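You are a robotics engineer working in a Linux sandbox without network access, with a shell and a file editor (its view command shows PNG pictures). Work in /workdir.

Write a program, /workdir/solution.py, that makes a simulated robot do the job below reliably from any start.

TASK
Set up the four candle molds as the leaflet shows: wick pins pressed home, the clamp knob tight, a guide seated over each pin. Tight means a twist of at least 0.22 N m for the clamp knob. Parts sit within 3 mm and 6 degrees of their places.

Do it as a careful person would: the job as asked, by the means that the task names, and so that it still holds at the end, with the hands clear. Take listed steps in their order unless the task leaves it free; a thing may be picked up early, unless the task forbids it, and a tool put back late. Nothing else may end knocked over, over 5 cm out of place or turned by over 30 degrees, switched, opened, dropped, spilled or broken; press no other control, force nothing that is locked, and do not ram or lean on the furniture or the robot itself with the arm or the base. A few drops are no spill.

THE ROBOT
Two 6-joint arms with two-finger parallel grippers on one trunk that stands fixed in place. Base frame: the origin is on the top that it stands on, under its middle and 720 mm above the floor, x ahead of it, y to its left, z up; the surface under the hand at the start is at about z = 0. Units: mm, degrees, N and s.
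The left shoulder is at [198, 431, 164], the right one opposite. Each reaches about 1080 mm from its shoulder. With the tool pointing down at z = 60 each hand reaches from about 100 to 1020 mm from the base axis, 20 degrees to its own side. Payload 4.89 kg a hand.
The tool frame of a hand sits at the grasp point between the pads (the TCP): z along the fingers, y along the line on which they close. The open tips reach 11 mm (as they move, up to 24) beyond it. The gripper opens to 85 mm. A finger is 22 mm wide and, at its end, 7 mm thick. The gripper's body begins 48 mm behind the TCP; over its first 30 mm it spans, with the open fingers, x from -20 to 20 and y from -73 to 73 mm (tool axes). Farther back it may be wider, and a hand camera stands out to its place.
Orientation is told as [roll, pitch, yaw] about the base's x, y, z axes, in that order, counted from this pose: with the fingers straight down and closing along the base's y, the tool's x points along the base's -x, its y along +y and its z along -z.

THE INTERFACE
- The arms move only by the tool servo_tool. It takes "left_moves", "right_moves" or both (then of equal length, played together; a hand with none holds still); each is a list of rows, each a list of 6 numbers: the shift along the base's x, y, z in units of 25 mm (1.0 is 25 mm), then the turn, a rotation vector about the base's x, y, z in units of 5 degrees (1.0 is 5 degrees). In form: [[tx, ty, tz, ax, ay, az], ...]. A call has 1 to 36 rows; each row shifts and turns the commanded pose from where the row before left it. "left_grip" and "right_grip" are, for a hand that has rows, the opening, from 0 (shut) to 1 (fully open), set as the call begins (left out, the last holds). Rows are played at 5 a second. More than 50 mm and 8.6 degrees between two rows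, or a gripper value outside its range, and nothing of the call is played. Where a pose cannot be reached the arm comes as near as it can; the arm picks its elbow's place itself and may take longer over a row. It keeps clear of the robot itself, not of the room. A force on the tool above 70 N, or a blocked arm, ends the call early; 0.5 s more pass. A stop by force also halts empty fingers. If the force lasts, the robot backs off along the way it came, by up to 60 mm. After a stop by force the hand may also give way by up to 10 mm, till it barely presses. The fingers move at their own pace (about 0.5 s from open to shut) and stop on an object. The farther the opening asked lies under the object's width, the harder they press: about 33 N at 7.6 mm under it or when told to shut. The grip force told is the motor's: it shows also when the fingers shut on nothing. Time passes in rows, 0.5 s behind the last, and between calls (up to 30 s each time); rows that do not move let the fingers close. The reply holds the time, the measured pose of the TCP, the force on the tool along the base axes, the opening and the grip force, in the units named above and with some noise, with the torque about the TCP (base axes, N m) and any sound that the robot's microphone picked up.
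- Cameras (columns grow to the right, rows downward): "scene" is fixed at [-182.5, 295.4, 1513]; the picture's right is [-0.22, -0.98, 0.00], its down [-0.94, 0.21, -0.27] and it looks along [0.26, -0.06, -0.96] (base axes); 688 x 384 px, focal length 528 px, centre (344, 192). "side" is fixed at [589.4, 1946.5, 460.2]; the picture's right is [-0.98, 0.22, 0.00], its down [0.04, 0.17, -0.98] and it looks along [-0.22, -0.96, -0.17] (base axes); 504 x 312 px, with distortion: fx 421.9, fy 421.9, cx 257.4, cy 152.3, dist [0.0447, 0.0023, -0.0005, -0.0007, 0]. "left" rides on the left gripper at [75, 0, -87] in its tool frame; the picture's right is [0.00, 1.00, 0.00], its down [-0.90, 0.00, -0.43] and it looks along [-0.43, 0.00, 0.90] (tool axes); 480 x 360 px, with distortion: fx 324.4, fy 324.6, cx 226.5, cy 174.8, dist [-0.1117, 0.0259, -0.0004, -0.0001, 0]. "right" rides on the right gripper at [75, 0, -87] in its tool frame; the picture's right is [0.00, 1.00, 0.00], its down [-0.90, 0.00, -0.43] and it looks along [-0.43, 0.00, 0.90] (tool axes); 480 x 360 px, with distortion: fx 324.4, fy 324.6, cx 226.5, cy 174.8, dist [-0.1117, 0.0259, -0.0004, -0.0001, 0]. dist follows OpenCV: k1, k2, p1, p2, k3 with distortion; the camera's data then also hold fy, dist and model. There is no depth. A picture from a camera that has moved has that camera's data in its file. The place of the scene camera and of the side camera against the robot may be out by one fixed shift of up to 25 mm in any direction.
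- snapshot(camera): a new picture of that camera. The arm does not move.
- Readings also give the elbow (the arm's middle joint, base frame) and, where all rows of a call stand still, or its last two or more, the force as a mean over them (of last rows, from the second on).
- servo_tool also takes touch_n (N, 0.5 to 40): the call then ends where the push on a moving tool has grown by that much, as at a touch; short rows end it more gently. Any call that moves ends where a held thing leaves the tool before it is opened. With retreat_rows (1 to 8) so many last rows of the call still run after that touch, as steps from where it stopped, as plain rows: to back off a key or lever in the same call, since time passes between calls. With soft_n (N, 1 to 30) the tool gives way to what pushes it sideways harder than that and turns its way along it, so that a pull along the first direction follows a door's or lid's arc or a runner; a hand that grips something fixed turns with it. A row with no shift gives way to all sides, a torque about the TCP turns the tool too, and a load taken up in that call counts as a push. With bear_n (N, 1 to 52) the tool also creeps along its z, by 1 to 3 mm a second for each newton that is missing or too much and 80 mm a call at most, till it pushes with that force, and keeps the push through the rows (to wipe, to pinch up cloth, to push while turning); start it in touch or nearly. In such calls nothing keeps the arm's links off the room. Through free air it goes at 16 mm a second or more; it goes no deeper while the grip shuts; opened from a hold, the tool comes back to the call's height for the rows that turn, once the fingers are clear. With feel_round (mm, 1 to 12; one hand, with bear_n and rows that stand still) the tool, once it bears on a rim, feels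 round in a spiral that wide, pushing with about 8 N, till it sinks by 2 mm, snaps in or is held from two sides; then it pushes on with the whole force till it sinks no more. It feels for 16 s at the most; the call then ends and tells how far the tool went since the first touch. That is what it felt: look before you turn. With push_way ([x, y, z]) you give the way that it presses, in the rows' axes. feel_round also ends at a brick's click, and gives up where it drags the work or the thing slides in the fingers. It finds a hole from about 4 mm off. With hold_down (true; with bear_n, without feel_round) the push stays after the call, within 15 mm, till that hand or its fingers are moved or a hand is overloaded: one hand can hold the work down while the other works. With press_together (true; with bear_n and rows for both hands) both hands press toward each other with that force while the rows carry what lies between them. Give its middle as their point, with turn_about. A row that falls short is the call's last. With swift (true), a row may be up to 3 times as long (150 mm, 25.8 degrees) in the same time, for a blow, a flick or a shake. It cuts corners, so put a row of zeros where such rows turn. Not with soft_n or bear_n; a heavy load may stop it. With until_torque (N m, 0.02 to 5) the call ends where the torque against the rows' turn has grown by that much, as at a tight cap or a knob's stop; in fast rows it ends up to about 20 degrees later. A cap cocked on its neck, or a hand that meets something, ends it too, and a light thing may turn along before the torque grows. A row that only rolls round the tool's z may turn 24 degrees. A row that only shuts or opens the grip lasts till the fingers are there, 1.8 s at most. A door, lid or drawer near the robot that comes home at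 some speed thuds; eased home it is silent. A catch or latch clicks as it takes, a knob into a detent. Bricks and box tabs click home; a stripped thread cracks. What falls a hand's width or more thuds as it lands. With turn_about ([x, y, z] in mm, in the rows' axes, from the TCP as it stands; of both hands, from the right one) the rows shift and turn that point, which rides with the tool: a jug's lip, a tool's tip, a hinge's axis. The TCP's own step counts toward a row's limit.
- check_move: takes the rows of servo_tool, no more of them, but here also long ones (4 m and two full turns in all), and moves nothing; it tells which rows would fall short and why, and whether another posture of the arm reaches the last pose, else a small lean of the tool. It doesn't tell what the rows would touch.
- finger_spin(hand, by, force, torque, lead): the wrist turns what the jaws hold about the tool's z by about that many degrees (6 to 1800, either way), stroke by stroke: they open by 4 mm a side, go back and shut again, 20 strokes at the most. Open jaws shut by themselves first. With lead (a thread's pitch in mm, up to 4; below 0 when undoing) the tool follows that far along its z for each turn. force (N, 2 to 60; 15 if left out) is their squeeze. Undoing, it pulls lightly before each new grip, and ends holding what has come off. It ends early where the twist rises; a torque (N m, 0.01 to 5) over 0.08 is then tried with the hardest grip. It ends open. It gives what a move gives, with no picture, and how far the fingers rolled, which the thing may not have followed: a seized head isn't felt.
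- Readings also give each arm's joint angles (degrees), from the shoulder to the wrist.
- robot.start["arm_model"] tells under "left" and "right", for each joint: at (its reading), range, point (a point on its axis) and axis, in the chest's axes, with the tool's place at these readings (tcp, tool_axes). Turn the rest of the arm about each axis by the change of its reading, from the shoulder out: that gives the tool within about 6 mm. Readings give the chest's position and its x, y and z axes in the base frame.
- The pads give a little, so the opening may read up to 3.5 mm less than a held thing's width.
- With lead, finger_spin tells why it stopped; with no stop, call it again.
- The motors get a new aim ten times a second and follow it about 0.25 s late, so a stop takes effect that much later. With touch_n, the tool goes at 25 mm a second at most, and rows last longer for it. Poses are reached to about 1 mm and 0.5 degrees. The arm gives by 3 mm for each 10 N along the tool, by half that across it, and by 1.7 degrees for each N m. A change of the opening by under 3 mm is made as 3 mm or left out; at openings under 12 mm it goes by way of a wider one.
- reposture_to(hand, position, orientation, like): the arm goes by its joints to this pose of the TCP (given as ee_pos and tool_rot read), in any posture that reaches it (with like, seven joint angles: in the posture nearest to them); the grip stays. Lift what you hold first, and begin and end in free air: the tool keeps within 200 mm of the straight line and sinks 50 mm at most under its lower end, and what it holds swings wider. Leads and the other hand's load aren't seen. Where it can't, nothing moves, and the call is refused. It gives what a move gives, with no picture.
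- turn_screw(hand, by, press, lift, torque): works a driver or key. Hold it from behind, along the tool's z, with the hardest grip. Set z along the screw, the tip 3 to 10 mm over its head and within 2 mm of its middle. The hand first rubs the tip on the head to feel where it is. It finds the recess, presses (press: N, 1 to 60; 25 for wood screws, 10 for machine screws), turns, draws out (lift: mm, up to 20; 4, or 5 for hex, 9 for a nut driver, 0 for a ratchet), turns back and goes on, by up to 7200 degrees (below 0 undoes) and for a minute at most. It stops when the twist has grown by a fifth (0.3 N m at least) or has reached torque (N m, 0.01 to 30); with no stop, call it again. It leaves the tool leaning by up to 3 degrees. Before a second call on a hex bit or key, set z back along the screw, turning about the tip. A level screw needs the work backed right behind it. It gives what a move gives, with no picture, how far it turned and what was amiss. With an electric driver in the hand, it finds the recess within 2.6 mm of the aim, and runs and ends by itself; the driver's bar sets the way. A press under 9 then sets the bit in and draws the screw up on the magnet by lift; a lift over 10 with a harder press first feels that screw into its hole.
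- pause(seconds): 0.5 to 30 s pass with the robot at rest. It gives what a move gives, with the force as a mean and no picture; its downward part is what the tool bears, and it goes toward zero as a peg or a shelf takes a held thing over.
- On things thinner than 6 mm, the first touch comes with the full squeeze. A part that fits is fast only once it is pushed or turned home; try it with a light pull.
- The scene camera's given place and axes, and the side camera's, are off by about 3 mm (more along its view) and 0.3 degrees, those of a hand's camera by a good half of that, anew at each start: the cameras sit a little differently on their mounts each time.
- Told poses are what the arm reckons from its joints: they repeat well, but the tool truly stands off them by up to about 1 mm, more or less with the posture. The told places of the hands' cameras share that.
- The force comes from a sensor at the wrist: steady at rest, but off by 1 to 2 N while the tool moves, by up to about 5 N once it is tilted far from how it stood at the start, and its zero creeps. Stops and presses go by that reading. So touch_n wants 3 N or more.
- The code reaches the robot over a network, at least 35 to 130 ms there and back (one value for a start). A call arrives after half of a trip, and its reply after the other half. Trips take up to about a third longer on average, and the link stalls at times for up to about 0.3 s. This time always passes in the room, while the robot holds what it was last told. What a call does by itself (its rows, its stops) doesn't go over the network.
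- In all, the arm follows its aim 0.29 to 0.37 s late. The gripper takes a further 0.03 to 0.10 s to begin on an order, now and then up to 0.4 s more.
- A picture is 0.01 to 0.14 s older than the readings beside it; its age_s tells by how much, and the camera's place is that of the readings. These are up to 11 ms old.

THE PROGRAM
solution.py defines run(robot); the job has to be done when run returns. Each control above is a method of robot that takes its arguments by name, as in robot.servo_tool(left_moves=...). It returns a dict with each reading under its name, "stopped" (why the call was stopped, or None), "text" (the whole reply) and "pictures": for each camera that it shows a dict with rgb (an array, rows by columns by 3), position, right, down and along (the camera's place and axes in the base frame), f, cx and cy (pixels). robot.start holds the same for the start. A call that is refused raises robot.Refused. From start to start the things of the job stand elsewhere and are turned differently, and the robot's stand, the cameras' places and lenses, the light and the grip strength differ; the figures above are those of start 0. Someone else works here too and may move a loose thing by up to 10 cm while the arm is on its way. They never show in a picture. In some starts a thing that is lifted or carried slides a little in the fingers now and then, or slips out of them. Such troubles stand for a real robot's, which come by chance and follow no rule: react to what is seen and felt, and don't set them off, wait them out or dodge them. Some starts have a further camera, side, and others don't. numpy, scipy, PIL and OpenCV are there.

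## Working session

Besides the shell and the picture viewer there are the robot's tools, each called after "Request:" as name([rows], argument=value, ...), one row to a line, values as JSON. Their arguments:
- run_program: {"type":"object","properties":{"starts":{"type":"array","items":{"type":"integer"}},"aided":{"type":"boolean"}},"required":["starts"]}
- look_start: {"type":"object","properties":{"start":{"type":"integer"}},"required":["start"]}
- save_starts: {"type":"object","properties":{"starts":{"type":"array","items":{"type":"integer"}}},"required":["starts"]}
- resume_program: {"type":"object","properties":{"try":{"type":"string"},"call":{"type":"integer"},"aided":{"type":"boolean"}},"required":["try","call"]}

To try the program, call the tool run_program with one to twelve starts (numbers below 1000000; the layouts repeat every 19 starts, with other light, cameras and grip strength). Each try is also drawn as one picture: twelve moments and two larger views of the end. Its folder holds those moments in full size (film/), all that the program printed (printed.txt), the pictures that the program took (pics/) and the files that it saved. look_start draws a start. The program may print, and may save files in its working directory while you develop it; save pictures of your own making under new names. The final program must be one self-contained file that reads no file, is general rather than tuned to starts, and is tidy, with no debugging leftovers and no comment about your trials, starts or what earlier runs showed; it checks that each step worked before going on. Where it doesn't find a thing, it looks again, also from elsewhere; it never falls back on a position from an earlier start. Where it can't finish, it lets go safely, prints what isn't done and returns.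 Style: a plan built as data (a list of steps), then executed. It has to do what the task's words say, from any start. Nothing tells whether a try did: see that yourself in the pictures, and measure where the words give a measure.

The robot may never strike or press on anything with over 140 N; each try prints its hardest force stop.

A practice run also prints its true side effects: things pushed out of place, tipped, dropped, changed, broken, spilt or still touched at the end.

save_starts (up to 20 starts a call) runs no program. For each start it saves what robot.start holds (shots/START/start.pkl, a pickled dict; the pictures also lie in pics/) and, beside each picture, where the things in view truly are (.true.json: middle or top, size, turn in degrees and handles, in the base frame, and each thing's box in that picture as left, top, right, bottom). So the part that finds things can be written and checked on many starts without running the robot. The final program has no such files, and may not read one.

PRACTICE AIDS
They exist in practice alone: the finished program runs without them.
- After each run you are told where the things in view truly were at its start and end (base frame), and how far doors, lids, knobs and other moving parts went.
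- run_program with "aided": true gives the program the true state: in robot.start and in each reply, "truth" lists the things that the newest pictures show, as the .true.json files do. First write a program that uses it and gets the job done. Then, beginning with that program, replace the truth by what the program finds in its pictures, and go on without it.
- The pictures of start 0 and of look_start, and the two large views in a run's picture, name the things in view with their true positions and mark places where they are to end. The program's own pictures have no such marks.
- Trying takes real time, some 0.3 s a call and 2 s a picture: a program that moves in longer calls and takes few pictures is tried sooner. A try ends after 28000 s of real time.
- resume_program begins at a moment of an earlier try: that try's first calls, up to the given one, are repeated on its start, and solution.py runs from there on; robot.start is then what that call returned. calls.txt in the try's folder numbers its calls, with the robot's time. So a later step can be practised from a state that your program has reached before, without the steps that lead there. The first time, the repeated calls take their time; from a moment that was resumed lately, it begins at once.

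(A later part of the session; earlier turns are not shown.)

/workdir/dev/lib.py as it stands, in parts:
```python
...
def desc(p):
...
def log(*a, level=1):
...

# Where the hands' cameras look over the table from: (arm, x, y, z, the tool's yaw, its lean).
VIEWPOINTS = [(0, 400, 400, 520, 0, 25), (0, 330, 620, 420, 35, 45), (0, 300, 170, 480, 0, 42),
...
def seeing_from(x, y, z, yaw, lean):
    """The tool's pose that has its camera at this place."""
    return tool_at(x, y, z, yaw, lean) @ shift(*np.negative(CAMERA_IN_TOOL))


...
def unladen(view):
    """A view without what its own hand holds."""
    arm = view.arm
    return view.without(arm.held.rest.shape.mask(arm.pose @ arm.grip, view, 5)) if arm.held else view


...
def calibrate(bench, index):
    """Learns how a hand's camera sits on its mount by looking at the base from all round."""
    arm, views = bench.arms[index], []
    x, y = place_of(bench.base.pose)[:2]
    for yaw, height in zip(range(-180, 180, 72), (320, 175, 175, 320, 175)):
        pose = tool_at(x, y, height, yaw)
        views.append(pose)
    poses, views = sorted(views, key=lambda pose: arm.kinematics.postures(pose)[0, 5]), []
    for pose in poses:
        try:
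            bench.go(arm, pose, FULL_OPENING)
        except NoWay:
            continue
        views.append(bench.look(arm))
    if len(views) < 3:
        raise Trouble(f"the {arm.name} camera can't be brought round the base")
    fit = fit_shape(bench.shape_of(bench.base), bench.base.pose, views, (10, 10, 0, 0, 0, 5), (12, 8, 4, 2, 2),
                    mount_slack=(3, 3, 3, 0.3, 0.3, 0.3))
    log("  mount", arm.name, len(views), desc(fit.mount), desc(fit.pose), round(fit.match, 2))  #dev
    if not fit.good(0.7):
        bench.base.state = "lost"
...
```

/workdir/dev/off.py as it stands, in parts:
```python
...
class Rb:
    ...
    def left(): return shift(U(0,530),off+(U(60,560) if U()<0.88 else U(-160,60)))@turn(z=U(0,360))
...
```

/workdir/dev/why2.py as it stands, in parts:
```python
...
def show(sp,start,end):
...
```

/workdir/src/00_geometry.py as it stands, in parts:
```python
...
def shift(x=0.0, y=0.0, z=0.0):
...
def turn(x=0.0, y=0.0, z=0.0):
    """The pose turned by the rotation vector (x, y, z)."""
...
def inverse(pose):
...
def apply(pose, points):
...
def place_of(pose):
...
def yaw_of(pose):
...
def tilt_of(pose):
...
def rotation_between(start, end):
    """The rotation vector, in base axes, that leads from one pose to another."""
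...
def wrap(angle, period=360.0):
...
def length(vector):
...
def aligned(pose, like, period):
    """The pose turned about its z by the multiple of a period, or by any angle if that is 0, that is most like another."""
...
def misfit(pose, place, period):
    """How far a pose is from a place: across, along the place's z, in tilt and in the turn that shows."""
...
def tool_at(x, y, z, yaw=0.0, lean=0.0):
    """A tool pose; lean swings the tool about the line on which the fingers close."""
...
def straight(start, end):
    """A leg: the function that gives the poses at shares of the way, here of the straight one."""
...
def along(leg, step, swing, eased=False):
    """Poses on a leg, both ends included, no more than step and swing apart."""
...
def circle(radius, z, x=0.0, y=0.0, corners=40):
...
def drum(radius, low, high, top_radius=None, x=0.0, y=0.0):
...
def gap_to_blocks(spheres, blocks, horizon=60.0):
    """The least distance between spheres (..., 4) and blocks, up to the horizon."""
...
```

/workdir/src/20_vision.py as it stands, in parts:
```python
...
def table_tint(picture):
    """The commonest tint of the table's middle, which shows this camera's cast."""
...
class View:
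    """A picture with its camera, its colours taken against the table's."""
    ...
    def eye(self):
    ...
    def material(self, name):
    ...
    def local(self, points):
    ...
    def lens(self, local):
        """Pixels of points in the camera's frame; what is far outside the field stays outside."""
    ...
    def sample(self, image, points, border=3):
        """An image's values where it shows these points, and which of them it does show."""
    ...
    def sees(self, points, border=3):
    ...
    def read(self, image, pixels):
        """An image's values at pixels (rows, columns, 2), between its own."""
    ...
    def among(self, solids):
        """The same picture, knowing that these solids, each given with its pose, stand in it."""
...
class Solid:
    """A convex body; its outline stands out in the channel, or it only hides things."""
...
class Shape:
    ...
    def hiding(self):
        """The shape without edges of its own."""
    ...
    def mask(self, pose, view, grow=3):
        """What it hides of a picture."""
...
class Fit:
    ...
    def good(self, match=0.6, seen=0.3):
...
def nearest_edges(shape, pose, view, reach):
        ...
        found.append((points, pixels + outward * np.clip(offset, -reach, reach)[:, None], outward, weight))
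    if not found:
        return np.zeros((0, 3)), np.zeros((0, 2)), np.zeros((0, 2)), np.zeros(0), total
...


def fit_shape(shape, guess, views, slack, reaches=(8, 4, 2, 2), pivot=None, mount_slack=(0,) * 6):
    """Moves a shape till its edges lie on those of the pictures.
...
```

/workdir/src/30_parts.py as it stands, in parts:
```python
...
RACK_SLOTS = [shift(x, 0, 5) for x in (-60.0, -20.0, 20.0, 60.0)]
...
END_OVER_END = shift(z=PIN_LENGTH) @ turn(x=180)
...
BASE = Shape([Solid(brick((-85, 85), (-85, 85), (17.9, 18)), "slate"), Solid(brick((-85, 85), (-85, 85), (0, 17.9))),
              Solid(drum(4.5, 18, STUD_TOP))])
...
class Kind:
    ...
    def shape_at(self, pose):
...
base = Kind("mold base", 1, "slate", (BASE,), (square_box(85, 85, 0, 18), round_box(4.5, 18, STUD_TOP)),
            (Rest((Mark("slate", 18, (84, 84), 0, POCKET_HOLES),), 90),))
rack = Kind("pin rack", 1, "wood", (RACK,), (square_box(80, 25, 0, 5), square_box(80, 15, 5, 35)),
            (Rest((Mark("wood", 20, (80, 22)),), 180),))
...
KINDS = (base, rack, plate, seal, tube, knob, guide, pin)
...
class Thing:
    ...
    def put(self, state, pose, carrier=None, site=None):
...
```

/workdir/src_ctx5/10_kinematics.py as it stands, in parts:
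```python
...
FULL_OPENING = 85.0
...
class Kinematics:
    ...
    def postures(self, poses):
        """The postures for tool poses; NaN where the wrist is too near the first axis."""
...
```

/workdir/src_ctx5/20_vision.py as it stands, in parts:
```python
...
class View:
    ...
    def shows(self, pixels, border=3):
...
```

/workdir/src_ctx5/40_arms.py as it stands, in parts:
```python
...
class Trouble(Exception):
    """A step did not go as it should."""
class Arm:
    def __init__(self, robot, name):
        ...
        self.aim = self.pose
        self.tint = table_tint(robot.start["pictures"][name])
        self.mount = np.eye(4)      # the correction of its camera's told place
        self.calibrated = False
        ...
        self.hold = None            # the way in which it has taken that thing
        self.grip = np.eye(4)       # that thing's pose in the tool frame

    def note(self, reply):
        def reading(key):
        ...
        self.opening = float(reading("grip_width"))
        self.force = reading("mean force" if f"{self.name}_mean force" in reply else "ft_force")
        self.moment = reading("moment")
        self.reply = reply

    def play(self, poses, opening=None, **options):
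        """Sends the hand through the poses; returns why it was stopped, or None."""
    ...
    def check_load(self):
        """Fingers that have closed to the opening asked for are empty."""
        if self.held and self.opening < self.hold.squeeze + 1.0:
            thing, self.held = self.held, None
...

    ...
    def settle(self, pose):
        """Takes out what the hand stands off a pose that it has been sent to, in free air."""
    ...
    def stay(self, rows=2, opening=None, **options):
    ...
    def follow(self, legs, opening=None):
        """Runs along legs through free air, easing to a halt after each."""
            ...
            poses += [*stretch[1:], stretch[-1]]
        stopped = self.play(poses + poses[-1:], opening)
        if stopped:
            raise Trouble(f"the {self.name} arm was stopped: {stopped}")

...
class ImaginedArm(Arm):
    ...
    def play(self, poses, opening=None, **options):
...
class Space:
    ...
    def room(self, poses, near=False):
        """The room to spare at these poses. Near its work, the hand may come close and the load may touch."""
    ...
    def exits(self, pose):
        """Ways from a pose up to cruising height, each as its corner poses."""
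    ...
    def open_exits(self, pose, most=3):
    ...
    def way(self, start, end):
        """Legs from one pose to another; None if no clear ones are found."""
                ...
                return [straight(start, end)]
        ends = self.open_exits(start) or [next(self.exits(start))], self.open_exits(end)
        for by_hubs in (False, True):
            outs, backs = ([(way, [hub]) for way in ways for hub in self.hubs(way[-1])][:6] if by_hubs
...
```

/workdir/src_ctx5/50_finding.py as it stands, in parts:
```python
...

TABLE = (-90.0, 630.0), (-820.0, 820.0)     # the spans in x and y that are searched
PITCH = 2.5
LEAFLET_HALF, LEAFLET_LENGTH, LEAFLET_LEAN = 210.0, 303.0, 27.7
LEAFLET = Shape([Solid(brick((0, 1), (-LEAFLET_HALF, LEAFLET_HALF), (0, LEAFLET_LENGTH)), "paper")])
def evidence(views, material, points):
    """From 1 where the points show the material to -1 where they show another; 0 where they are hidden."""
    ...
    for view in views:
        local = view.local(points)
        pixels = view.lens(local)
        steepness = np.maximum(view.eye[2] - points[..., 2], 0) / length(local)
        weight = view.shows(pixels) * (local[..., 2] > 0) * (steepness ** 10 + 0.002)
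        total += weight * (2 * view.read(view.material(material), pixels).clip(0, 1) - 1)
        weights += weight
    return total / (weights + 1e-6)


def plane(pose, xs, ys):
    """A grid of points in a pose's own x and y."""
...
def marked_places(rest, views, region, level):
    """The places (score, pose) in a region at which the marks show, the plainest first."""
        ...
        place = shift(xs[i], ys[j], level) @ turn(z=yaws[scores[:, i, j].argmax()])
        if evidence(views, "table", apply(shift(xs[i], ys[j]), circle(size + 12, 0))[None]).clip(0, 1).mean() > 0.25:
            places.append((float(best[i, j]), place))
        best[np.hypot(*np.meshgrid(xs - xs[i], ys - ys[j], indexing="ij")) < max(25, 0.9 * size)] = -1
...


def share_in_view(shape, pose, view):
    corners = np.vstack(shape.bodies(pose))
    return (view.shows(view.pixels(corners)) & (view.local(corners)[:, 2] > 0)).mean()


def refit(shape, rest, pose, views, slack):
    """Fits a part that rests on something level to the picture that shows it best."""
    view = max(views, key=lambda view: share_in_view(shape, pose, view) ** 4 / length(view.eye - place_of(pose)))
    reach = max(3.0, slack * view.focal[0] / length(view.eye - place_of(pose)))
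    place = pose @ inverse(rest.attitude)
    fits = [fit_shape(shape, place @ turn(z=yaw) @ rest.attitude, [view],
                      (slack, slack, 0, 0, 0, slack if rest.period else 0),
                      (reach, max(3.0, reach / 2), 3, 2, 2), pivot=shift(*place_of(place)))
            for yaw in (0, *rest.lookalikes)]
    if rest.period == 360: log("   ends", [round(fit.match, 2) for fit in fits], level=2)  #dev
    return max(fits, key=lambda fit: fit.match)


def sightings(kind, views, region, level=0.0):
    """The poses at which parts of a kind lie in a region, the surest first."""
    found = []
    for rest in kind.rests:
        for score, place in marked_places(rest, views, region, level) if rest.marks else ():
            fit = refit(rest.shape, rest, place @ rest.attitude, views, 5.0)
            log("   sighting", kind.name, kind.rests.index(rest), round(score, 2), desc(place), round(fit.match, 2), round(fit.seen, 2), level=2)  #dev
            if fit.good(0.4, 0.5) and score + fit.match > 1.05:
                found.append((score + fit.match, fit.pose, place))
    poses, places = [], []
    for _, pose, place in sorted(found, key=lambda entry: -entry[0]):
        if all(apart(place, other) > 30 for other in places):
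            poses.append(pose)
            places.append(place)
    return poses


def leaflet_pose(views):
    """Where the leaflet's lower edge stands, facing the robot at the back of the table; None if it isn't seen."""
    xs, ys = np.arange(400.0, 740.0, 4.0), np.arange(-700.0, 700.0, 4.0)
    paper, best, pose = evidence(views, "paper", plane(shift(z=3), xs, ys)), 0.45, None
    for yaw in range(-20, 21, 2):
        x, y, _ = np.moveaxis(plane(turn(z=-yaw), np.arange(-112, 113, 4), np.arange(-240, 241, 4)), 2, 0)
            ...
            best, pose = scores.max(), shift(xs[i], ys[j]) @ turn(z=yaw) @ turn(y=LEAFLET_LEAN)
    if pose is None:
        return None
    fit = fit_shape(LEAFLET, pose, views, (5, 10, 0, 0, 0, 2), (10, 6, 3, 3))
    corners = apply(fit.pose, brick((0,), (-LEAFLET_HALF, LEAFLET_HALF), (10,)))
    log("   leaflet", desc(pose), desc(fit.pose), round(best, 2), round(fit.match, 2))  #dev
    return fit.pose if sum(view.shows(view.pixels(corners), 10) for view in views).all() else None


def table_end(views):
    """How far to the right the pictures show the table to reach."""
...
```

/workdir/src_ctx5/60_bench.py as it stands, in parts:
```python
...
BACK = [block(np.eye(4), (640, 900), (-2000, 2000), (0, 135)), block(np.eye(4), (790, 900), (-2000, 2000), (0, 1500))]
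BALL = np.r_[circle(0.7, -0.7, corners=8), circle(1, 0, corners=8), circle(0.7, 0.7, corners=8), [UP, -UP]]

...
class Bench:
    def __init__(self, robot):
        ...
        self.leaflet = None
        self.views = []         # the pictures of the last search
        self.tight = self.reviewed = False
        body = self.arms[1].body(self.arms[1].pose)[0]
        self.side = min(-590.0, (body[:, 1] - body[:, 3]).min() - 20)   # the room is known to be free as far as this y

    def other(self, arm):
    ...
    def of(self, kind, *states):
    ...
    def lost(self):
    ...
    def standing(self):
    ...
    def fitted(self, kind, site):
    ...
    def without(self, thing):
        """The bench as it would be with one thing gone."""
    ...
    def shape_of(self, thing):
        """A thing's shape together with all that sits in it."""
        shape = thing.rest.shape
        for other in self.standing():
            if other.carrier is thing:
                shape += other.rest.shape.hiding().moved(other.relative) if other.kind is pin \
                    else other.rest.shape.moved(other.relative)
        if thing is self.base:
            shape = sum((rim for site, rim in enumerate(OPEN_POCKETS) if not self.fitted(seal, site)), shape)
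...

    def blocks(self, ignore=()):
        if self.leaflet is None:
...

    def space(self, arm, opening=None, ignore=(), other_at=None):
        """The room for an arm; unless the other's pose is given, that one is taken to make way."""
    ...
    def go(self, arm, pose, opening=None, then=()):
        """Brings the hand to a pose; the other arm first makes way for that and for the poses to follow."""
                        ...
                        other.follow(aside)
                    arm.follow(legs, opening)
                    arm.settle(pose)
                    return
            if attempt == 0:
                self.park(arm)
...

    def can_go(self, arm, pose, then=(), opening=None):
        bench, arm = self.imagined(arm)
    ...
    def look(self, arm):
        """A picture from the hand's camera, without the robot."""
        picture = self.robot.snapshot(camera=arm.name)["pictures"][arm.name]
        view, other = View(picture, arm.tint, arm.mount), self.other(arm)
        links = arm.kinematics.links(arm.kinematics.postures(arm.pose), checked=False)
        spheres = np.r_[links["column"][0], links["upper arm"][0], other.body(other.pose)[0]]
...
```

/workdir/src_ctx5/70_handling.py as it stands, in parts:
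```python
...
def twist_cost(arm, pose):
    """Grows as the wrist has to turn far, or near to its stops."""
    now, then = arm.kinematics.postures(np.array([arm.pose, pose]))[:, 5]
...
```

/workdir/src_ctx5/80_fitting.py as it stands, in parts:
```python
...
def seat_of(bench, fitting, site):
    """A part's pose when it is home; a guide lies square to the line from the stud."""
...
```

```bash
cd /workdir; python3 - <<'E'
p='src/50_finding.py'; s=open(p).read()
def rep(a,b):
    global s
    assert s.count(a)==1,(a,s.count(a))
    s=s.replace(a,b)
rep('''TABLE = (-90.0, 630.0), (-820.0, 820.0)     # the spans in x and y that are searched
PITCH = 2.5
''','''TABLE_FRONT, TABLE_BACK, TABLE_HALF = -60.0, 630.0, 700.0    # the part of the table that is searched
PITCH = 2.5
''')
rep('''        local = view.local(points)
        pixels = view.lens(local)
        steepness = np.maximum(view.eye[2] - points[..., 2], 0) / length(local)
        weight = view.shows(pixels) * (local[..., 2] > 0) * (steepness ** 10 + 0.002)
        total += weight * (2 * view.read(view.material(material), pixels).clip(0, 1) - 1)
''','''        steepness = np.maximum(view.eye[2] - points[..., 2], 0) / length(points - view.eye)
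        weight = view.sees(points) * (steepness ** 10 + 0.002)
        total += weight * (2 * view.read(view.material(material), view.pixels(points)).clip(0, 1) - 1)
''')
rep('''        if evidence(views, "table", apply(shift(xs[i], ys[j]), circle(size + 12, 0))[None]).clip(0, 1).mean() > 0.25:
''','''        if level or evidence(views, "table", circle(size + 12, 0, xs[i], ys[j])[None]).clip(0, 1).mean() > 0.25:
''')
a=s.index('def share_in_view'); b=s.index('def leaflet_pose')
s=s[:a]+'''def share_in_view(shape, pose, view):
    return view.sees(apply(pose, shape.corners)).mean()


def refit(kind, shape, pose, views, slack, turns=(0,)):
    """Fits a part's level place, and its turn about the vertical, to the picture that shows it best."""
    view = max(views, key=lambda view: share_in_view(shape, pose, view) ** 4 / length(view.eye - place_of(pose)))
    reach = max(3.0, slack * view.focal[0] / length(view.eye - place_of(pose)))
    pivot = shift(*kind.middle(pose))
    slacks = (slack, slack, 0, 0, 0, slack if kind.period or 3 < tilt_of(pose) < 177 else 0)
    fits = [fit_shape(shape, pivot @ turn(z=yaw) @ inverse(pivot) @ pose, [view], slacks,
                      (reach, max(3.0, reach / 2), 3, 2, 2), pivot) for yaw in turns]
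    return max(fits, key=lambda fit: fit.match)


def sightings(kind, views, region, level=0.0):
    """The poses at which parts of a kind rest in a region, the surest first."""
    found = []
    for rest in kind.rests:
        for score, place in marked_places(rest, views, region, level) if rest.marks else ():
            pose = place @ rest.attitude
            fit = refit(kind, kind.shape_at(pose), pose, views, 5.0, (0, *rest.lookalikes))
            log("   sighting", kind.name, kind.rests.index(rest), round(score, 2), desc(place), round(fit.match, 2), round(fit.seen, 2), level=2)  #dev
            if fit.good(0.4, 0.5) and score + fit.match > 1.05:
                found.append((score + fit.match, fit.pose))
    poses = []
    for _, pose in sorted(found, key=lambda entry: -entry[0]):
        if all(length(kind.middle(pose) - kind.middle(other)) > 30 for other in poses):
            poses.append(pose)
    return poses


'''+s[b:]
rep('''def leaflet_pose(views):
    """Where the leaflet's lower edge stands, facing the robot at the back of the table; None if it isn't seen."""''',
'''def leaflet_pose(views):
    """Where the leaflet's lower edge stands, facing the robot at the back of the table; None if it isn't seen.

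    Also how many of that edge's ends the pictures show.
    """''')
rep('''    if pose is None:
        return None
''','''    if pose is None:
        return None, 0
''')
rep('''    return fit.pose if sum(view.shows(view.pixels(corners), 10) for view in views).all() else None''',
'''    return fit.pose, np.count_nonzero(sum(view.sees(corners, 10) for view in views))''')
a=s.index('def table_end')
s=s[:a]+'''def table_span(views):
    """How far to the right the table is sure to reach, and how far it may reach to the left."""
    ys = np.arange(-1100.0, 1100.0, 5.0)
    shown = evidence(views, "table", plane(np.eye(4), np.arange(100.0, 620.0, 5.0), ys)).mean(0)
    middles = np.arange(-300.0, 305.0, 5.0)
    scores = np.array([shown[abs(ys - middle) < TABLE_HALF].sum() for middle in middles])
    middle = middles[scores > scores.max() - 1.0].max()
    return middle - TABLE_HALF, middle + TABLE_HALF
'''
open(p,'w').write(s)

p='src/40_arms.py'; s=open(p).read()
rep('''        self.tint = table_tint(robot.start["pictures"][name])
''','''        self.tint = None            # of the table, as its camera shows it
''')
rep('''        self.grip = np.eye(4)       # that thing's pose in the tool frame
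''','''        self.grip = np.eye(4)       # that thing's pose in the tool frame
        self.attitude = np.eye(4)   # the pose on a level spot in which it can put that thing down
''')
rep('''        self.force = reading("mean force" if f"{self.name}_mean force" in reply else "ft_force")
        self.moment = reading("moment")
        self.reply = reply
''','''        self.force = reading("mean force" if f"{self.name}_mean force" in reply else "ft_force")
        self.reply = reply
''')
rep('''        if self.held and self.opening < self.hold.squeeze + 1.0:''','''        if self.held and (self.opening < self.hold.squeeze + 1.0 or "left the tool" in (self.reply["stopped"] or "")):''')
rep('''        """Fingers that have closed to the opening asked for are empty."""''','''        """Notices a lost load; fingers that have closed to the opening asked for are empty."""''')
rep('''        ends = self.open_exits(start) or [next(self.exits(start))], self.open_exits(end)
''','''        escapes = (way for way in self.exits(start) if self.room(way[-1]) >= 0)
        ends = self.open_exits(start) or list(itertools.islice(escapes, 1)), self.open_exits(end)
''')
open(p,'w').write(s)

p='src/60_bench.py'; s=open(p).read()
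rep('''BALL = np.r_''','''FOOT, MAST_FOOT = Solid(drum(78, 0, 135)), Solid(drum(50, 0, 70))
BALL = np.r_''')
rep('''        self.views = []         # the pictures of the last search
        self.tight = self.reviewed = False
        body = self.arms[1].body(self.arms[1].pose)[0]
        self.side = min(-590.0, (body[:, 1] - body[:, 3]).min() - 20)   # the room is known to be free as far as this y
''','''        self.span = (-530.0, 900.0)     # of the table in y
        body = self.arms[1].body(self.arms[1].pose)[0]
        self.side = min(self.span[0] - 60, (body[:, 1] - body[:, 3]).min() - 20)    # the room is free as far as this y
        self.views = []                 # the pictures of the survey
        self.doubts = []                # places that have to be looked at closely
        self.shunned = []               # tool poses at which a hand has met something
        self.reviewed = False
''')
rep('''        shape = thing.rest.shape
        for other in self.standing():
            if other.carrier is thing:
                shape += other.rest.shape.hiding().moved(other.relative) if other.kind is pin \\
                    else other.rest.shape.moved(other.relative)
''','''        shape = thing.shape
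        for other in self.standing():
            if other.carrier is thing:
                shape += (other.shape.hiding() if other.kind is pin else other.shape).moved(other.relative)
''')
rep('''    def blocks(self, ignore=()):''','''    def solids(self, ignore=None):
        """What is known to stand on the table, each solid with its pose, but for one thing and what sits in it."""
        fixtures = [(FOOT, shift(*arm.kinematics.shoulder[:2])) for arm in self.arms] + [(MAST_FOOT, np.eye(4))]
        if self.leaflet is not None:
            fixtures.append((LEAFLET.solids[0], self.leaflet))
        return fixtures + [(solid, thing.pose) for thing in self.standing() for solid in thing.shape.solids
                           if ignore is None or ignore not in (thing, thing.carrier)]

    def on_table(self, points):
        x, y = points[..., 0], points[..., 1]
        return (TABLE_FRONT < x) & (x < TABLE_BACK) & (self.span[0] < y) & (y < self.span[1])

    def shuns(self, pose):
        return any(length(place_of(pose) - place_of(other)) < 20 and length(rotation_between(pose, other)) < 25
                   for other in self.shunned)

    def mishap(self, pose, what):
        """The trouble to raise where a hand has met something on its way to a pose."""
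        self.shunned.append(pose)
        self.doubts.append(place_of(pose) * (1, 1, 0))
        return Trouble(what)

    def blocks(self, ignore=()):''')
rep('''                    arm.follow(legs, opening)
                    arm.settle(pose)
                    return
''','''                    return self.arrive(arm, legs, opening, then)
''')
rep('''    def can_go(self''','''    def arrive(self, arm, legs, opening, then):
        """Runs along legs; where work is to follow, the last one down among the parts is felt along."""
        above, pose = legs[-1](np.array([0.0, 1.0]))
        guarded = len(then) > 0 and above[2, 3] > pose[2, 3] + 15
        arm.follow(legs[:-1] if guarded else legs, opening)
        if guarded and arm.play(along(legs[-1], 5, 4)[1:], touch_n=10):
            arm.follow([straight(arm.aim, above)])
            raise self.mishap(then[0], f"the {arm.name} hand met something on its way down")
        arm.settle(pose)

    def can_go(self''')
rep('''        view, other = View(picture, arm.tint, arm.mount), self.other(arm)
''','''        if arm.tint is None:
            arm.tint = table_tint(picture)
        view, other = View(picture, arm.tint, arm.mount), self.other(arm)
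''')
rep('''        """A picture from the hand's camera, without the robot."""''','''        """A picture from the hand's camera, without the robot."""''')
open(p,'w').write(s)

p='src/40_arms.py'; s=open(p).read()
rep('''        stopped = self.play(poses + poses[-1:], opening)
''','''        stopped = self.play(poses + (poses[-1:] or [self.aim] * 3), opening)
''')
open(p,'w').write(s)
E
cat > src/55_locating.py <<'E'
# ---------------------------------------------------------------------------
# Locating a part that may lie in any way, from pictures taken all round it.
# ---------------------------------------------------------------------------

def strays(view, kind, floors):
    """From 1 where a picture shows the kind's material on one of these levels to -1 where it shows another.

    In front of anything else that is known, the material proves nothing.
    """
    plain = (np.abs(view.surface[..., 2:] - floors) < 0.5).any(-1).astype(np.uint8)
    shown = 2 * view.material(kind.material) - 1
    return np.where(cv2.erode(plain, np.ones((7, 7), np.uint8)), shown, np.minimum(shown, 0)) * (view.blind == 0)


def stray_places(view, image, kind):
    """Where the patches of an image of strays lie that are large enough for the kind."""
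    count, labels, boxes, _ = cv2.connectedComponentsWithStats((image > 0).astype(np.uint8))
    size = np.ptp(kind.shape.corners, axis=0).max()
    for label in range(1, count):
        if boxes[label, 4] >= 25:
            place = np.median(view.surface[labels == label], 0)
            if length(boxes[label, 2:4]) * length(place - view.eye) / view.focal[0] > 0.35 * size:
                yield place


def backing(views, images, points):
    """How well the pictures agree that these points belong to a stray part, from -1 to 1."""
    return np.mean([np.prod(view.sample(image, points), 0) for view, image in zip(views, images)], 0)


def filling(shape, count, random):
    """Points spread through a shape, most of them near its skin."""
    volumes = np.array([ConvexHull(solid.corners).volume for solid in shape.solids])
    points = []
    for index in random.choice(len(volumes), 2 * count, p=volumes / volumes.sum()):
        first, second = random.choice(shape.solids[index].corners, 2, replace=False)
        points.append(first + random.uniform(0.05, 0.95) * (second - first))
    bores = [rim for rim in shape.rims if rim.other_end is not None]
    return np.array([point for point in points
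                     if all(length((point - rim.centre)[:2]) > rim.radius for rim in bores)][:count])


def backed_poses(kind, views, images, place, most=14):
    """Different poses near a place in which a part would fill what the images show, the likeliest first."""
    random, span = np.random.default_rng(0), np.arange(-140.0, 141.0, 3.5)
    xs, ys, zs = np.meshgrid(span + place[0], span + place[1], np.arange(2.0, 140.0, 3.5))
    grid = np.stack([xs, ys, zs], -1).reshape(-1, 3)
    scores = backing(views, images, grid)
    if scores.max() < 0.3:
        return []
    seeds, points = grid[scores > 0.6 * scores.max()], filling(kind.shape, 60, random) - kind.shape.middle
    middles, others = seeds[random.integers(len(seeds), size=(2, 1200))]
    axes = others - middles + random.normal(0, 0.5, middles.shape)
    turns = Rotation.from_euler("ZYZ", np.c_[np.arctan2(axes[:, 1], axes[:, 0]), np.arccos(axes[:, 2] / length(axes)),
                                             random.uniform(0, 2 * np.pi, len(axes))]).as_matrix()
    scores = np.full(len(middles), -np.inf)
    for scale in (0.0, *np.geomspace(7.0, 0.7, 24)):
        moved = middles + random.normal(0, scale / 2, middles.shape)
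        turned = Rotation.from_rotvec(random.normal(0, scale / length(points).max(), middles.shape)).as_matrix() @ turns
        spread = points @ turned.swapaxes(1, 2) + moved[:, None]
        trial = np.where(spread[..., 2] < 0, -1.0, backing(views, images, spread)).mean(1)
        better = trial > scores
        middles[better], turns[better], scores[better] = moved[better], turned[better], trial[better]
        best = np.argsort(-scores)[:max(250, int(0.85 * len(scores)))]
        middles, turns, scores = middles[best], turns[best], scores[best]
    poses = np.tile(np.eye(4), (len(scores), 1, 1))
    poses[:, :3, :3], poses[:, :3, 3] = turns, middles - turns @ kind.shape.middle
    log("   backed", kind.name, len(seeds), scores[:3].round(2), level=2)  #dev
    different = []
    for pose in poses[scores > max(0.15, scores[0] - 0.35)]:
        if len(different) < most and all((misfit(pose, other, kind.period) > (8, 8, 18, 18)).any() for other in different):
            different.append(pose)
    return different


def fit_freely(kind, pose, views):
    """Fits a part's whole pose; for a round part, the turn about its axis stays."""
    for slack, reaches in ((6, (10, 6, 4)), (2, (3, 2, 2))):
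        fit = fit_shape(kind.shape, pose, views, (slack, slack, slack, 2 * slack, 2 * slack, 2 * slack * (kind.period > 0)),
                        reaches, pose @ shift(*kind.shape.middle))
        pose = fit.pose
    return fit


def is_possible(kind, pose, others):
    """Whether a part can lie so among these things: borne by something, and not sunk into it."""
    if any(other.kind is kind and length(other.middle - kind.middle(pose)) < 12 for other in others):
        return False
    points = apply(pose, filling(kind.shape, 200, np.random.default_rng(0)))
    gap = gap_to_blocks(np.c_[points, np.zeros(len(points))],
                        [item for other in others for item in other.kind.blocks(other.pose)])
    lowest = apply(pose, kind.shape.corners)[:, 2].min()
    return lowest > -4 and gap > -12 and (lowest < 4 or gap < 7)


def settled(kind, pose):
    """A fitted pose made exact where the part lies on the table; a round part gets its y level."""
    if not kind.period and 2.5 < tilt_of(pose) < 177.5:
        pose = pose @ turn(z=np.degrees(np.arctan2(pose[2, 1], pose[2, 0])))
    if tilt_of(pose) < 2.5 and abs(pose[2, 3]) < 3:
        return shift(*place_of(pose)[:2]) @ turn(z=yaw_of(pose))
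    lowest = apply(pose, kind.shape.corners)[:, 2].min()
    return shift(z=-min(lowest, 0.0)) @ pose
E
cat > src/65_search.py <<'E'
# ---------------------------------------------------------------------------
# Looking the table over, checking on what is known, and searching for what is lost.
# ---------------------------------------------------------------------------

# Where the hands' cameras look over the table from: (arm, x, y, z, the tool's yaw, its lean).
VIEWPOINTS = [(0, 400, 400, 520, 0, 25), (0, 330, 620, 420, 35, 45), (0, 300, 170, 480, 0, 42),
              (1, 400, -400, 520, 0, 25), (1, 300, -170, 480, 0, 42), (1, 300, 0, 470, 0, -12),
              (1, 230, -60, 450, -90, 10), (1, 420, -150, 420, 45, 45), (1, 300, -330, 480, -90, -10),
              (1, 330, -330, 480, -55, -5), (0, 230, 60, 450, 90, 10), (0, 420, 150, 420, -45, 45),
              (0, 290, 470, 480, 90, 0), (0, 300, 300, 470, 0, -12), (1, 300, -300, 470, 0, -12)]
FIRST_ROUND = 6     # so many of them are always taken
# Where they look at one place from: (the camera's distance, its height, the tool's lean).
RINGS, OVERHEAD = [(175, 245, -10), (150, 380, 4)], (-50, 430, 25)
CAMERA_IN_TOOL = (75.0, 0.0, -87.0)


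def seeing_from(x, y, z, yaw, lean):
    """The tool's pose that has its camera at this place."""
    return tool_at(x, y, z, yaw, lean) @ shift(*np.negative(CAMERA_IN_TOOL))


def nearest_arms(bench, place):
    return sorted(bench.arms, key=lambda arm: length((arm.kinematics.shoulder - place)[:2]))


def unladen(view):
    """A view without what its own hand holds."""
    arm = view.arm
    return view.without(arm.held.kind.shape.mask(arm.pose @ arm.grip, view, 5)) if arm.held else view


def look_from(bench, arm, pose):
    """A picture taken with the hand at a pose; None if it can't get there."""
    opening = arm.opening if arm.held else FULL_OPENING
    if bench.space(arm, opening).room(pose) < 0:
        return None
    try:
        bench.go(arm, pose)
    except NoWay:
        return None
    if arm.opening < opening - 3:
        arm.stay(3, opening)
    return unladen(bench.look(arm))


def look_round(bench, place, rings, most):
    """Pictures of a place from different sides."""
    views, yaws = [], []
    arms = sorted(nearest_arms(bench, place), key=lambda arm: arm.held is not None)
    for (distance, height, lean), arm in itertools.product(rings, arms):
        poses = {yaw: seeing_from(*apply(shift(*place) @ turn(z=yaw), (-distance, 0, height)), yaw, lean)
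                 for yaw in range(0, 360, 30)}
        while poses and len(views) < most:
            yaw = min(poses, key=lambda yaw: twist_cost(arm, poses[yaw]))
            pose = poses.pop(yaw)
            if all(abs(wrap(yaw - other)) > 75 for other in yaws) and (view := look_from(bench, arm, pose)):
                views.append(view)
                yaws.append(yaw)
    return views


def twist_cost(arm, pose):
    """Grows as the wrist has to turn far, or near to its stops."""
    now, then = arm.kinematics.postures(np.array([arm.pose, pose]))[:, 5]
    return np.nan_to_num(abs(then - now) / 30 + max(0.0, abs(then) - 140) / 3, nan=100.0)


def take_stock(bench):
    """Works out from the survey's pictures where the parts rest."""
    for thing in bench.things:
        thing.put("lost", None)
    for kind in KINDS:
        views = bench.views
        covers = [(LEAFLET, bench.leaflet), (BASE, bench.base.pose)]
        for shape, pose in [cover for cover in covers if cover[1] is not None]:
            views = [view.without(shape.mask(pose, view)) for view in views]
        poses = [pose for pose in sightings(kind, views, ((TABLE_FRONT - 30, TABLE_BACK), bench.span))
                 if is_free(bench, kind, pose)]
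        for thing, pose in zip(bench.of(kind), poses):
            thing.put("loose", pose)
    stock_rack(bench)


def is_free(bench, kind, pose):
    """Whether a part at this pose is on the table, and not under the leaflet."""
    middle = kind.middle(pose)
    x, y, _ = (-1, 0, 0) if bench.leaflet is None else apply(inverse(bench.leaflet), middle)
    return bench.on_table(middle) and (x < 0 or abs(y) > LEAFLET_HALF + 10)


def stock_rack(bench):
    for thing, slot in zip(bench.of(pin), RACK_SLOTS):
        if thing.pose is None and bench.rack.state == "loose":
            thing.put("loose", bench.rack.pose @ slot, bench.rack)


def is_surveyed(bench):
    return bench.leaflet is not None and len(bench.views) >= FIRST_ROUND


def survey(bench):
    """Looks over the table from one place after another until the leaflet and all the parts are seen."""
    for index, *camera in VIEWPOINTS:
        view = look_from(bench, bench.arms[index], seeing_from(*camera))
        if view is None:
            continue
        bench.views.append(view)
        bench.span = table_span(bench.views)
        bench.side = min(bench.side, bench.span[0] - 60)
        leaflet, ends = leaflet_pose(bench.views)
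        if ends == 2 or len(bench.views) >= FIRST_ROUND:
            bench.leaflet = leaflet
        if is_surveyed(bench):
            take_stock(bench)
        log("  looked", view.arm.name, len(bench.views), "lost:", [thing.kind.name for thing in bench.lost()] * is_surveyed(bench), bench.span, ends)  #dev
        if not bench.lost():
            return


def is_calibrated(bench, index):
    return bench.arms[index].calibrated


def calibrate(bench, index):
    """Learns how a hand's camera sits on its mount by looking at the base from all round."""
    arm, (x, y, _) = bench.arms[index], place_of(bench.base.pose)
    poses = [tool_at(x, y, height, yaw) for yaw, height in zip(range(-180, 180, 72), (320, 175, 175, 320, 175))]
    poses.sort(key=lambda pose: arm.kinematics.postures(pose)[0, 5])
    views = list(filter(None, (look_from(bench, arm, pose) for pose in poses)))
    if len(views) < 3:
        raise Trouble(f"the {arm.name} camera can't be brought round the base")
    fit = fit_shape(bench.shape_of(bench.base), bench.base.pose, views, (10, 10, 0, 0, 0, 5), (12, 8, 4, 2, 2),
                    mount_slack=(3, 3, 3, 0.3, 0.3, 0.3))
    log("  mount", arm.name, len(views), desc(fit.mount), desc(fit.pose), round(fit.match, 2))  #dev
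    if not fit.good(0.7):
        raise loss(bench.base)
    arm.mount, arm.calibrated = arm.mount @ fit.mount, True
    bench.base.put("loose", fit.pose)
    for view in bench.views:
        if view.arm is arm:
            view.pose = view.pose @ fit.mount
    for thing in bench.standing():
        if thing.carrier is None and thing is not bench.base:
            fit = refit(thing.kind, thing.shape, thing.pose, bench.views, 4.0)
            if fit.good(0.5):
                thing.put("loose", fit.pose)


def loss(thing):
    """The trouble to raise where a thing is not at its place."""
    thing.put("lost", thing.pose)
    return Trouble(f"the {thing.kind.name} is not where it should be")


def sight(bench, thing, view, slack, least=0.6):
    """Whether a picture shows a thing within some slack of its pose; a loose thing's pose is corrected."""
    fit = refit(thing.kind, bench.shape_of(thing), thing.pose, [view.among(bench.solids(thing))], slack)
    log("  sight", thing.kind.name, desc(inverse(thing.pose) @ fit.pose), round(fit.match, 2), round(fit.seen, 2))  #dev
    if not fit.good(least, 0.1):
        return False
    if thing.state == "fitted":
        return (misfit(fit.pose, thing.pose, thing.kind.period) < (3, 3, 5, 5)).all()
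    thing.put("loose", fit.pose)
    return True


def is_exposed(bench, thing):
    """Whether a thing shows on its own, and could have been moved on its own."""
    if thing.state == "loose":
        return thing.carrier is None
    covers = {seal: bench.fitted(pin, thing.site), tube: bench.fitted(plate, None), plate: bench.fitted(knob, None)}
    return thing.kind is not pin and not covers.get(thing.kind)


def locate(bench, kind, views, place):
    """The pose of a part of this kind that the pictures show near a place and that is not known yet, or None."""
    region = [(centre - 200, centre + 200) for centre in place[:2]]
    if not kind.holds:
        poses = sightings(kind, views, region)
        if kind is base and bench.fitted(plate, None):
            rise = bench.fitted(plate, None).relative[2, 3]
            poses += [shift(z=-rise) @ pose for pose in sightings(plate, views, region, rise)]
        return next(iter(poses), None)
    views = [view.among(bench.solids()) for view in views]
    images = [strays(view, kind, floors(bench)) for view in views]
    guesses = sightings(kind, views, region)[:kind.count] + backed_poses(kind, views, images, place)
    over = shift(*kind.shape.middle) @ turn(x=180) @ shift(*-kind.shape.middle)
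    guesses += [pose @ over for pose in guesses[:5] if kind is not pin]
    fits = [fit_freely(kind, pose, views) for pose in guesses]
    for fit in sorted(fits, key=lambda fit: fit.points * (0.5 - fit.match))[:5]: log("   fit", kind.name, desc(fit.pose), round(tilt_of(fit.pose)), round(fit.match, 2), round(fit.seen, 2), fit.points, is_possible(kind, fit.pose, bench.standing()))  #dev
    fits = [fit for fit in fits if fit.good(0.55, 0.25) and is_possible(kind, fit.pose, bench.standing())
            and is_free(bench, kind, fit.pose)]
    return settled(kind, max(fits, key=lambda fit: fit.points * (fit.match - 0.4)).pose) if fits else None


def floors(bench):
    """The heights of the plain, level tops on which a part may lie."""
    return np.array([0.0, 18.0] + [thing.pose[2, 3] + 5 for thing in bench.of(plate, "fitted")])


def lodge(bench, thing, pose):
    """Notes where a thing was found; one that lies on its seat counts as fitted."""
    kind = thing.kind
    if not kind.holds and thing.pose is not None:
        pose = aligned(pose, thing.pose, kind.period)
    if kind is pin and tilt_of(pose) > 90:
        pose = pose @ END_OVER_END
    log("  found", kind.name, desc(pose), round(tilt_of(pose)))  #dev
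    thing.put("loose", pose)
    thing.fast = False
    stock_rack(bench)
    for slot in RACK_SLOTS if kind is pin else ():
        if (misfit(pose, bench.rack.pose @ slot, 0) < (4, 30, 6, 1)).all():
            thing.put("loose", bench.rack.pose @ slot, bench.rack)
    for site in FITTINGS[kind].sites if kind.holds else ():
        seat = aligned(seat_of(bench, kind, site), pose, kind.period)
        if not bench.fitted(kind, site) and (misfit(pose, seat, kind.period) < FITTINGS[kind].leeway).all():
            thing.put("fitted", pose if kind is knob else seat, bench.base, site)


def examine(bench, place):
    """Looks at a place from all round: checks on the things known near it, and locates lost ones."""
    log("  examine", place.round())  #dev
    views = look_round(bench, np.r_[place[:2], 25 + 35 * (length((place - bench.base.middle)[:2]) < 100)], RINGS, 4)
    if not views:
        return
    for thing in bench.standing():
        if length((thing.middle - place)[:2]) < 180 and is_exposed(bench, thing):
            showing = [view for view in views if share_in_view(thing.shape, thing.pose, view) > 0.8]
            if len(showing) > 1 and not any(sight(bench, thing, view, 4.0, 0.55) for view in showing):
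                print(loss(thing))
    for kind in KINDS:
        for thing in bench.of(kind, "lost"):
            pose = locate(bench, kind, views, place)
            if pose is None:
                break
            lodge(bench, thing, pose)


def clues(bench):
    """Places at which lost things may be: where they were last, then where pictures from above show something."""
    last = [thing.middle for thing in bench.lost() if thing.pose is not None]
    yield from last
    centre = last[0] if last else np.zeros(3)
    sweep = sorted(VIEWPOINTS, key=lambda viewpoint: length(viewpoint[1:3] - centre[:2]))
    for view in filter(None, itertools.chain(
            (view for place in last for view in look_round(bench, place * (1, 1, 0), [OVERHEAD], 2)),
            (look_from(bench, bench.arms[index], seeing_from(*camera)) for index, *camera in sweep))):
        for kind in KINDS:
            if bench.of(kind, "lost"):
                view = view.among(bench.solids())
                image = strays(view, kind, floors(bench)) * bench.on_table(view.surface)
                for place in sorted(stray_places(view, image, kind), key=lambda place: length(place - centre))[:3]:
                    if bench.of(kind, "lost"):
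                        yield place


def has_base(bench):
    return bench.base.state != "lost"


def all_found(bench):
    return not bench.lost() and not bench.doubts


def search(bench):
    """Examines one place after another until nothing is lost."""
    examined = []
    while bench.doubts:
        examined.append(bench.doubts.pop())
        examine(bench, examined[-1])
    for place in clues(bench) if bench.lost() else ():
        if all(length((place - other)[:2]) > 50 for other in examined):
            examined.append(place)
            examine(bench, place)
        if not bench.lost():
            return
    if bench.lost():
        raise Trouble("not found: " + ", ".join(thing.kind.name for thing in bench.lost()))
E
```

```text
(no output)
```

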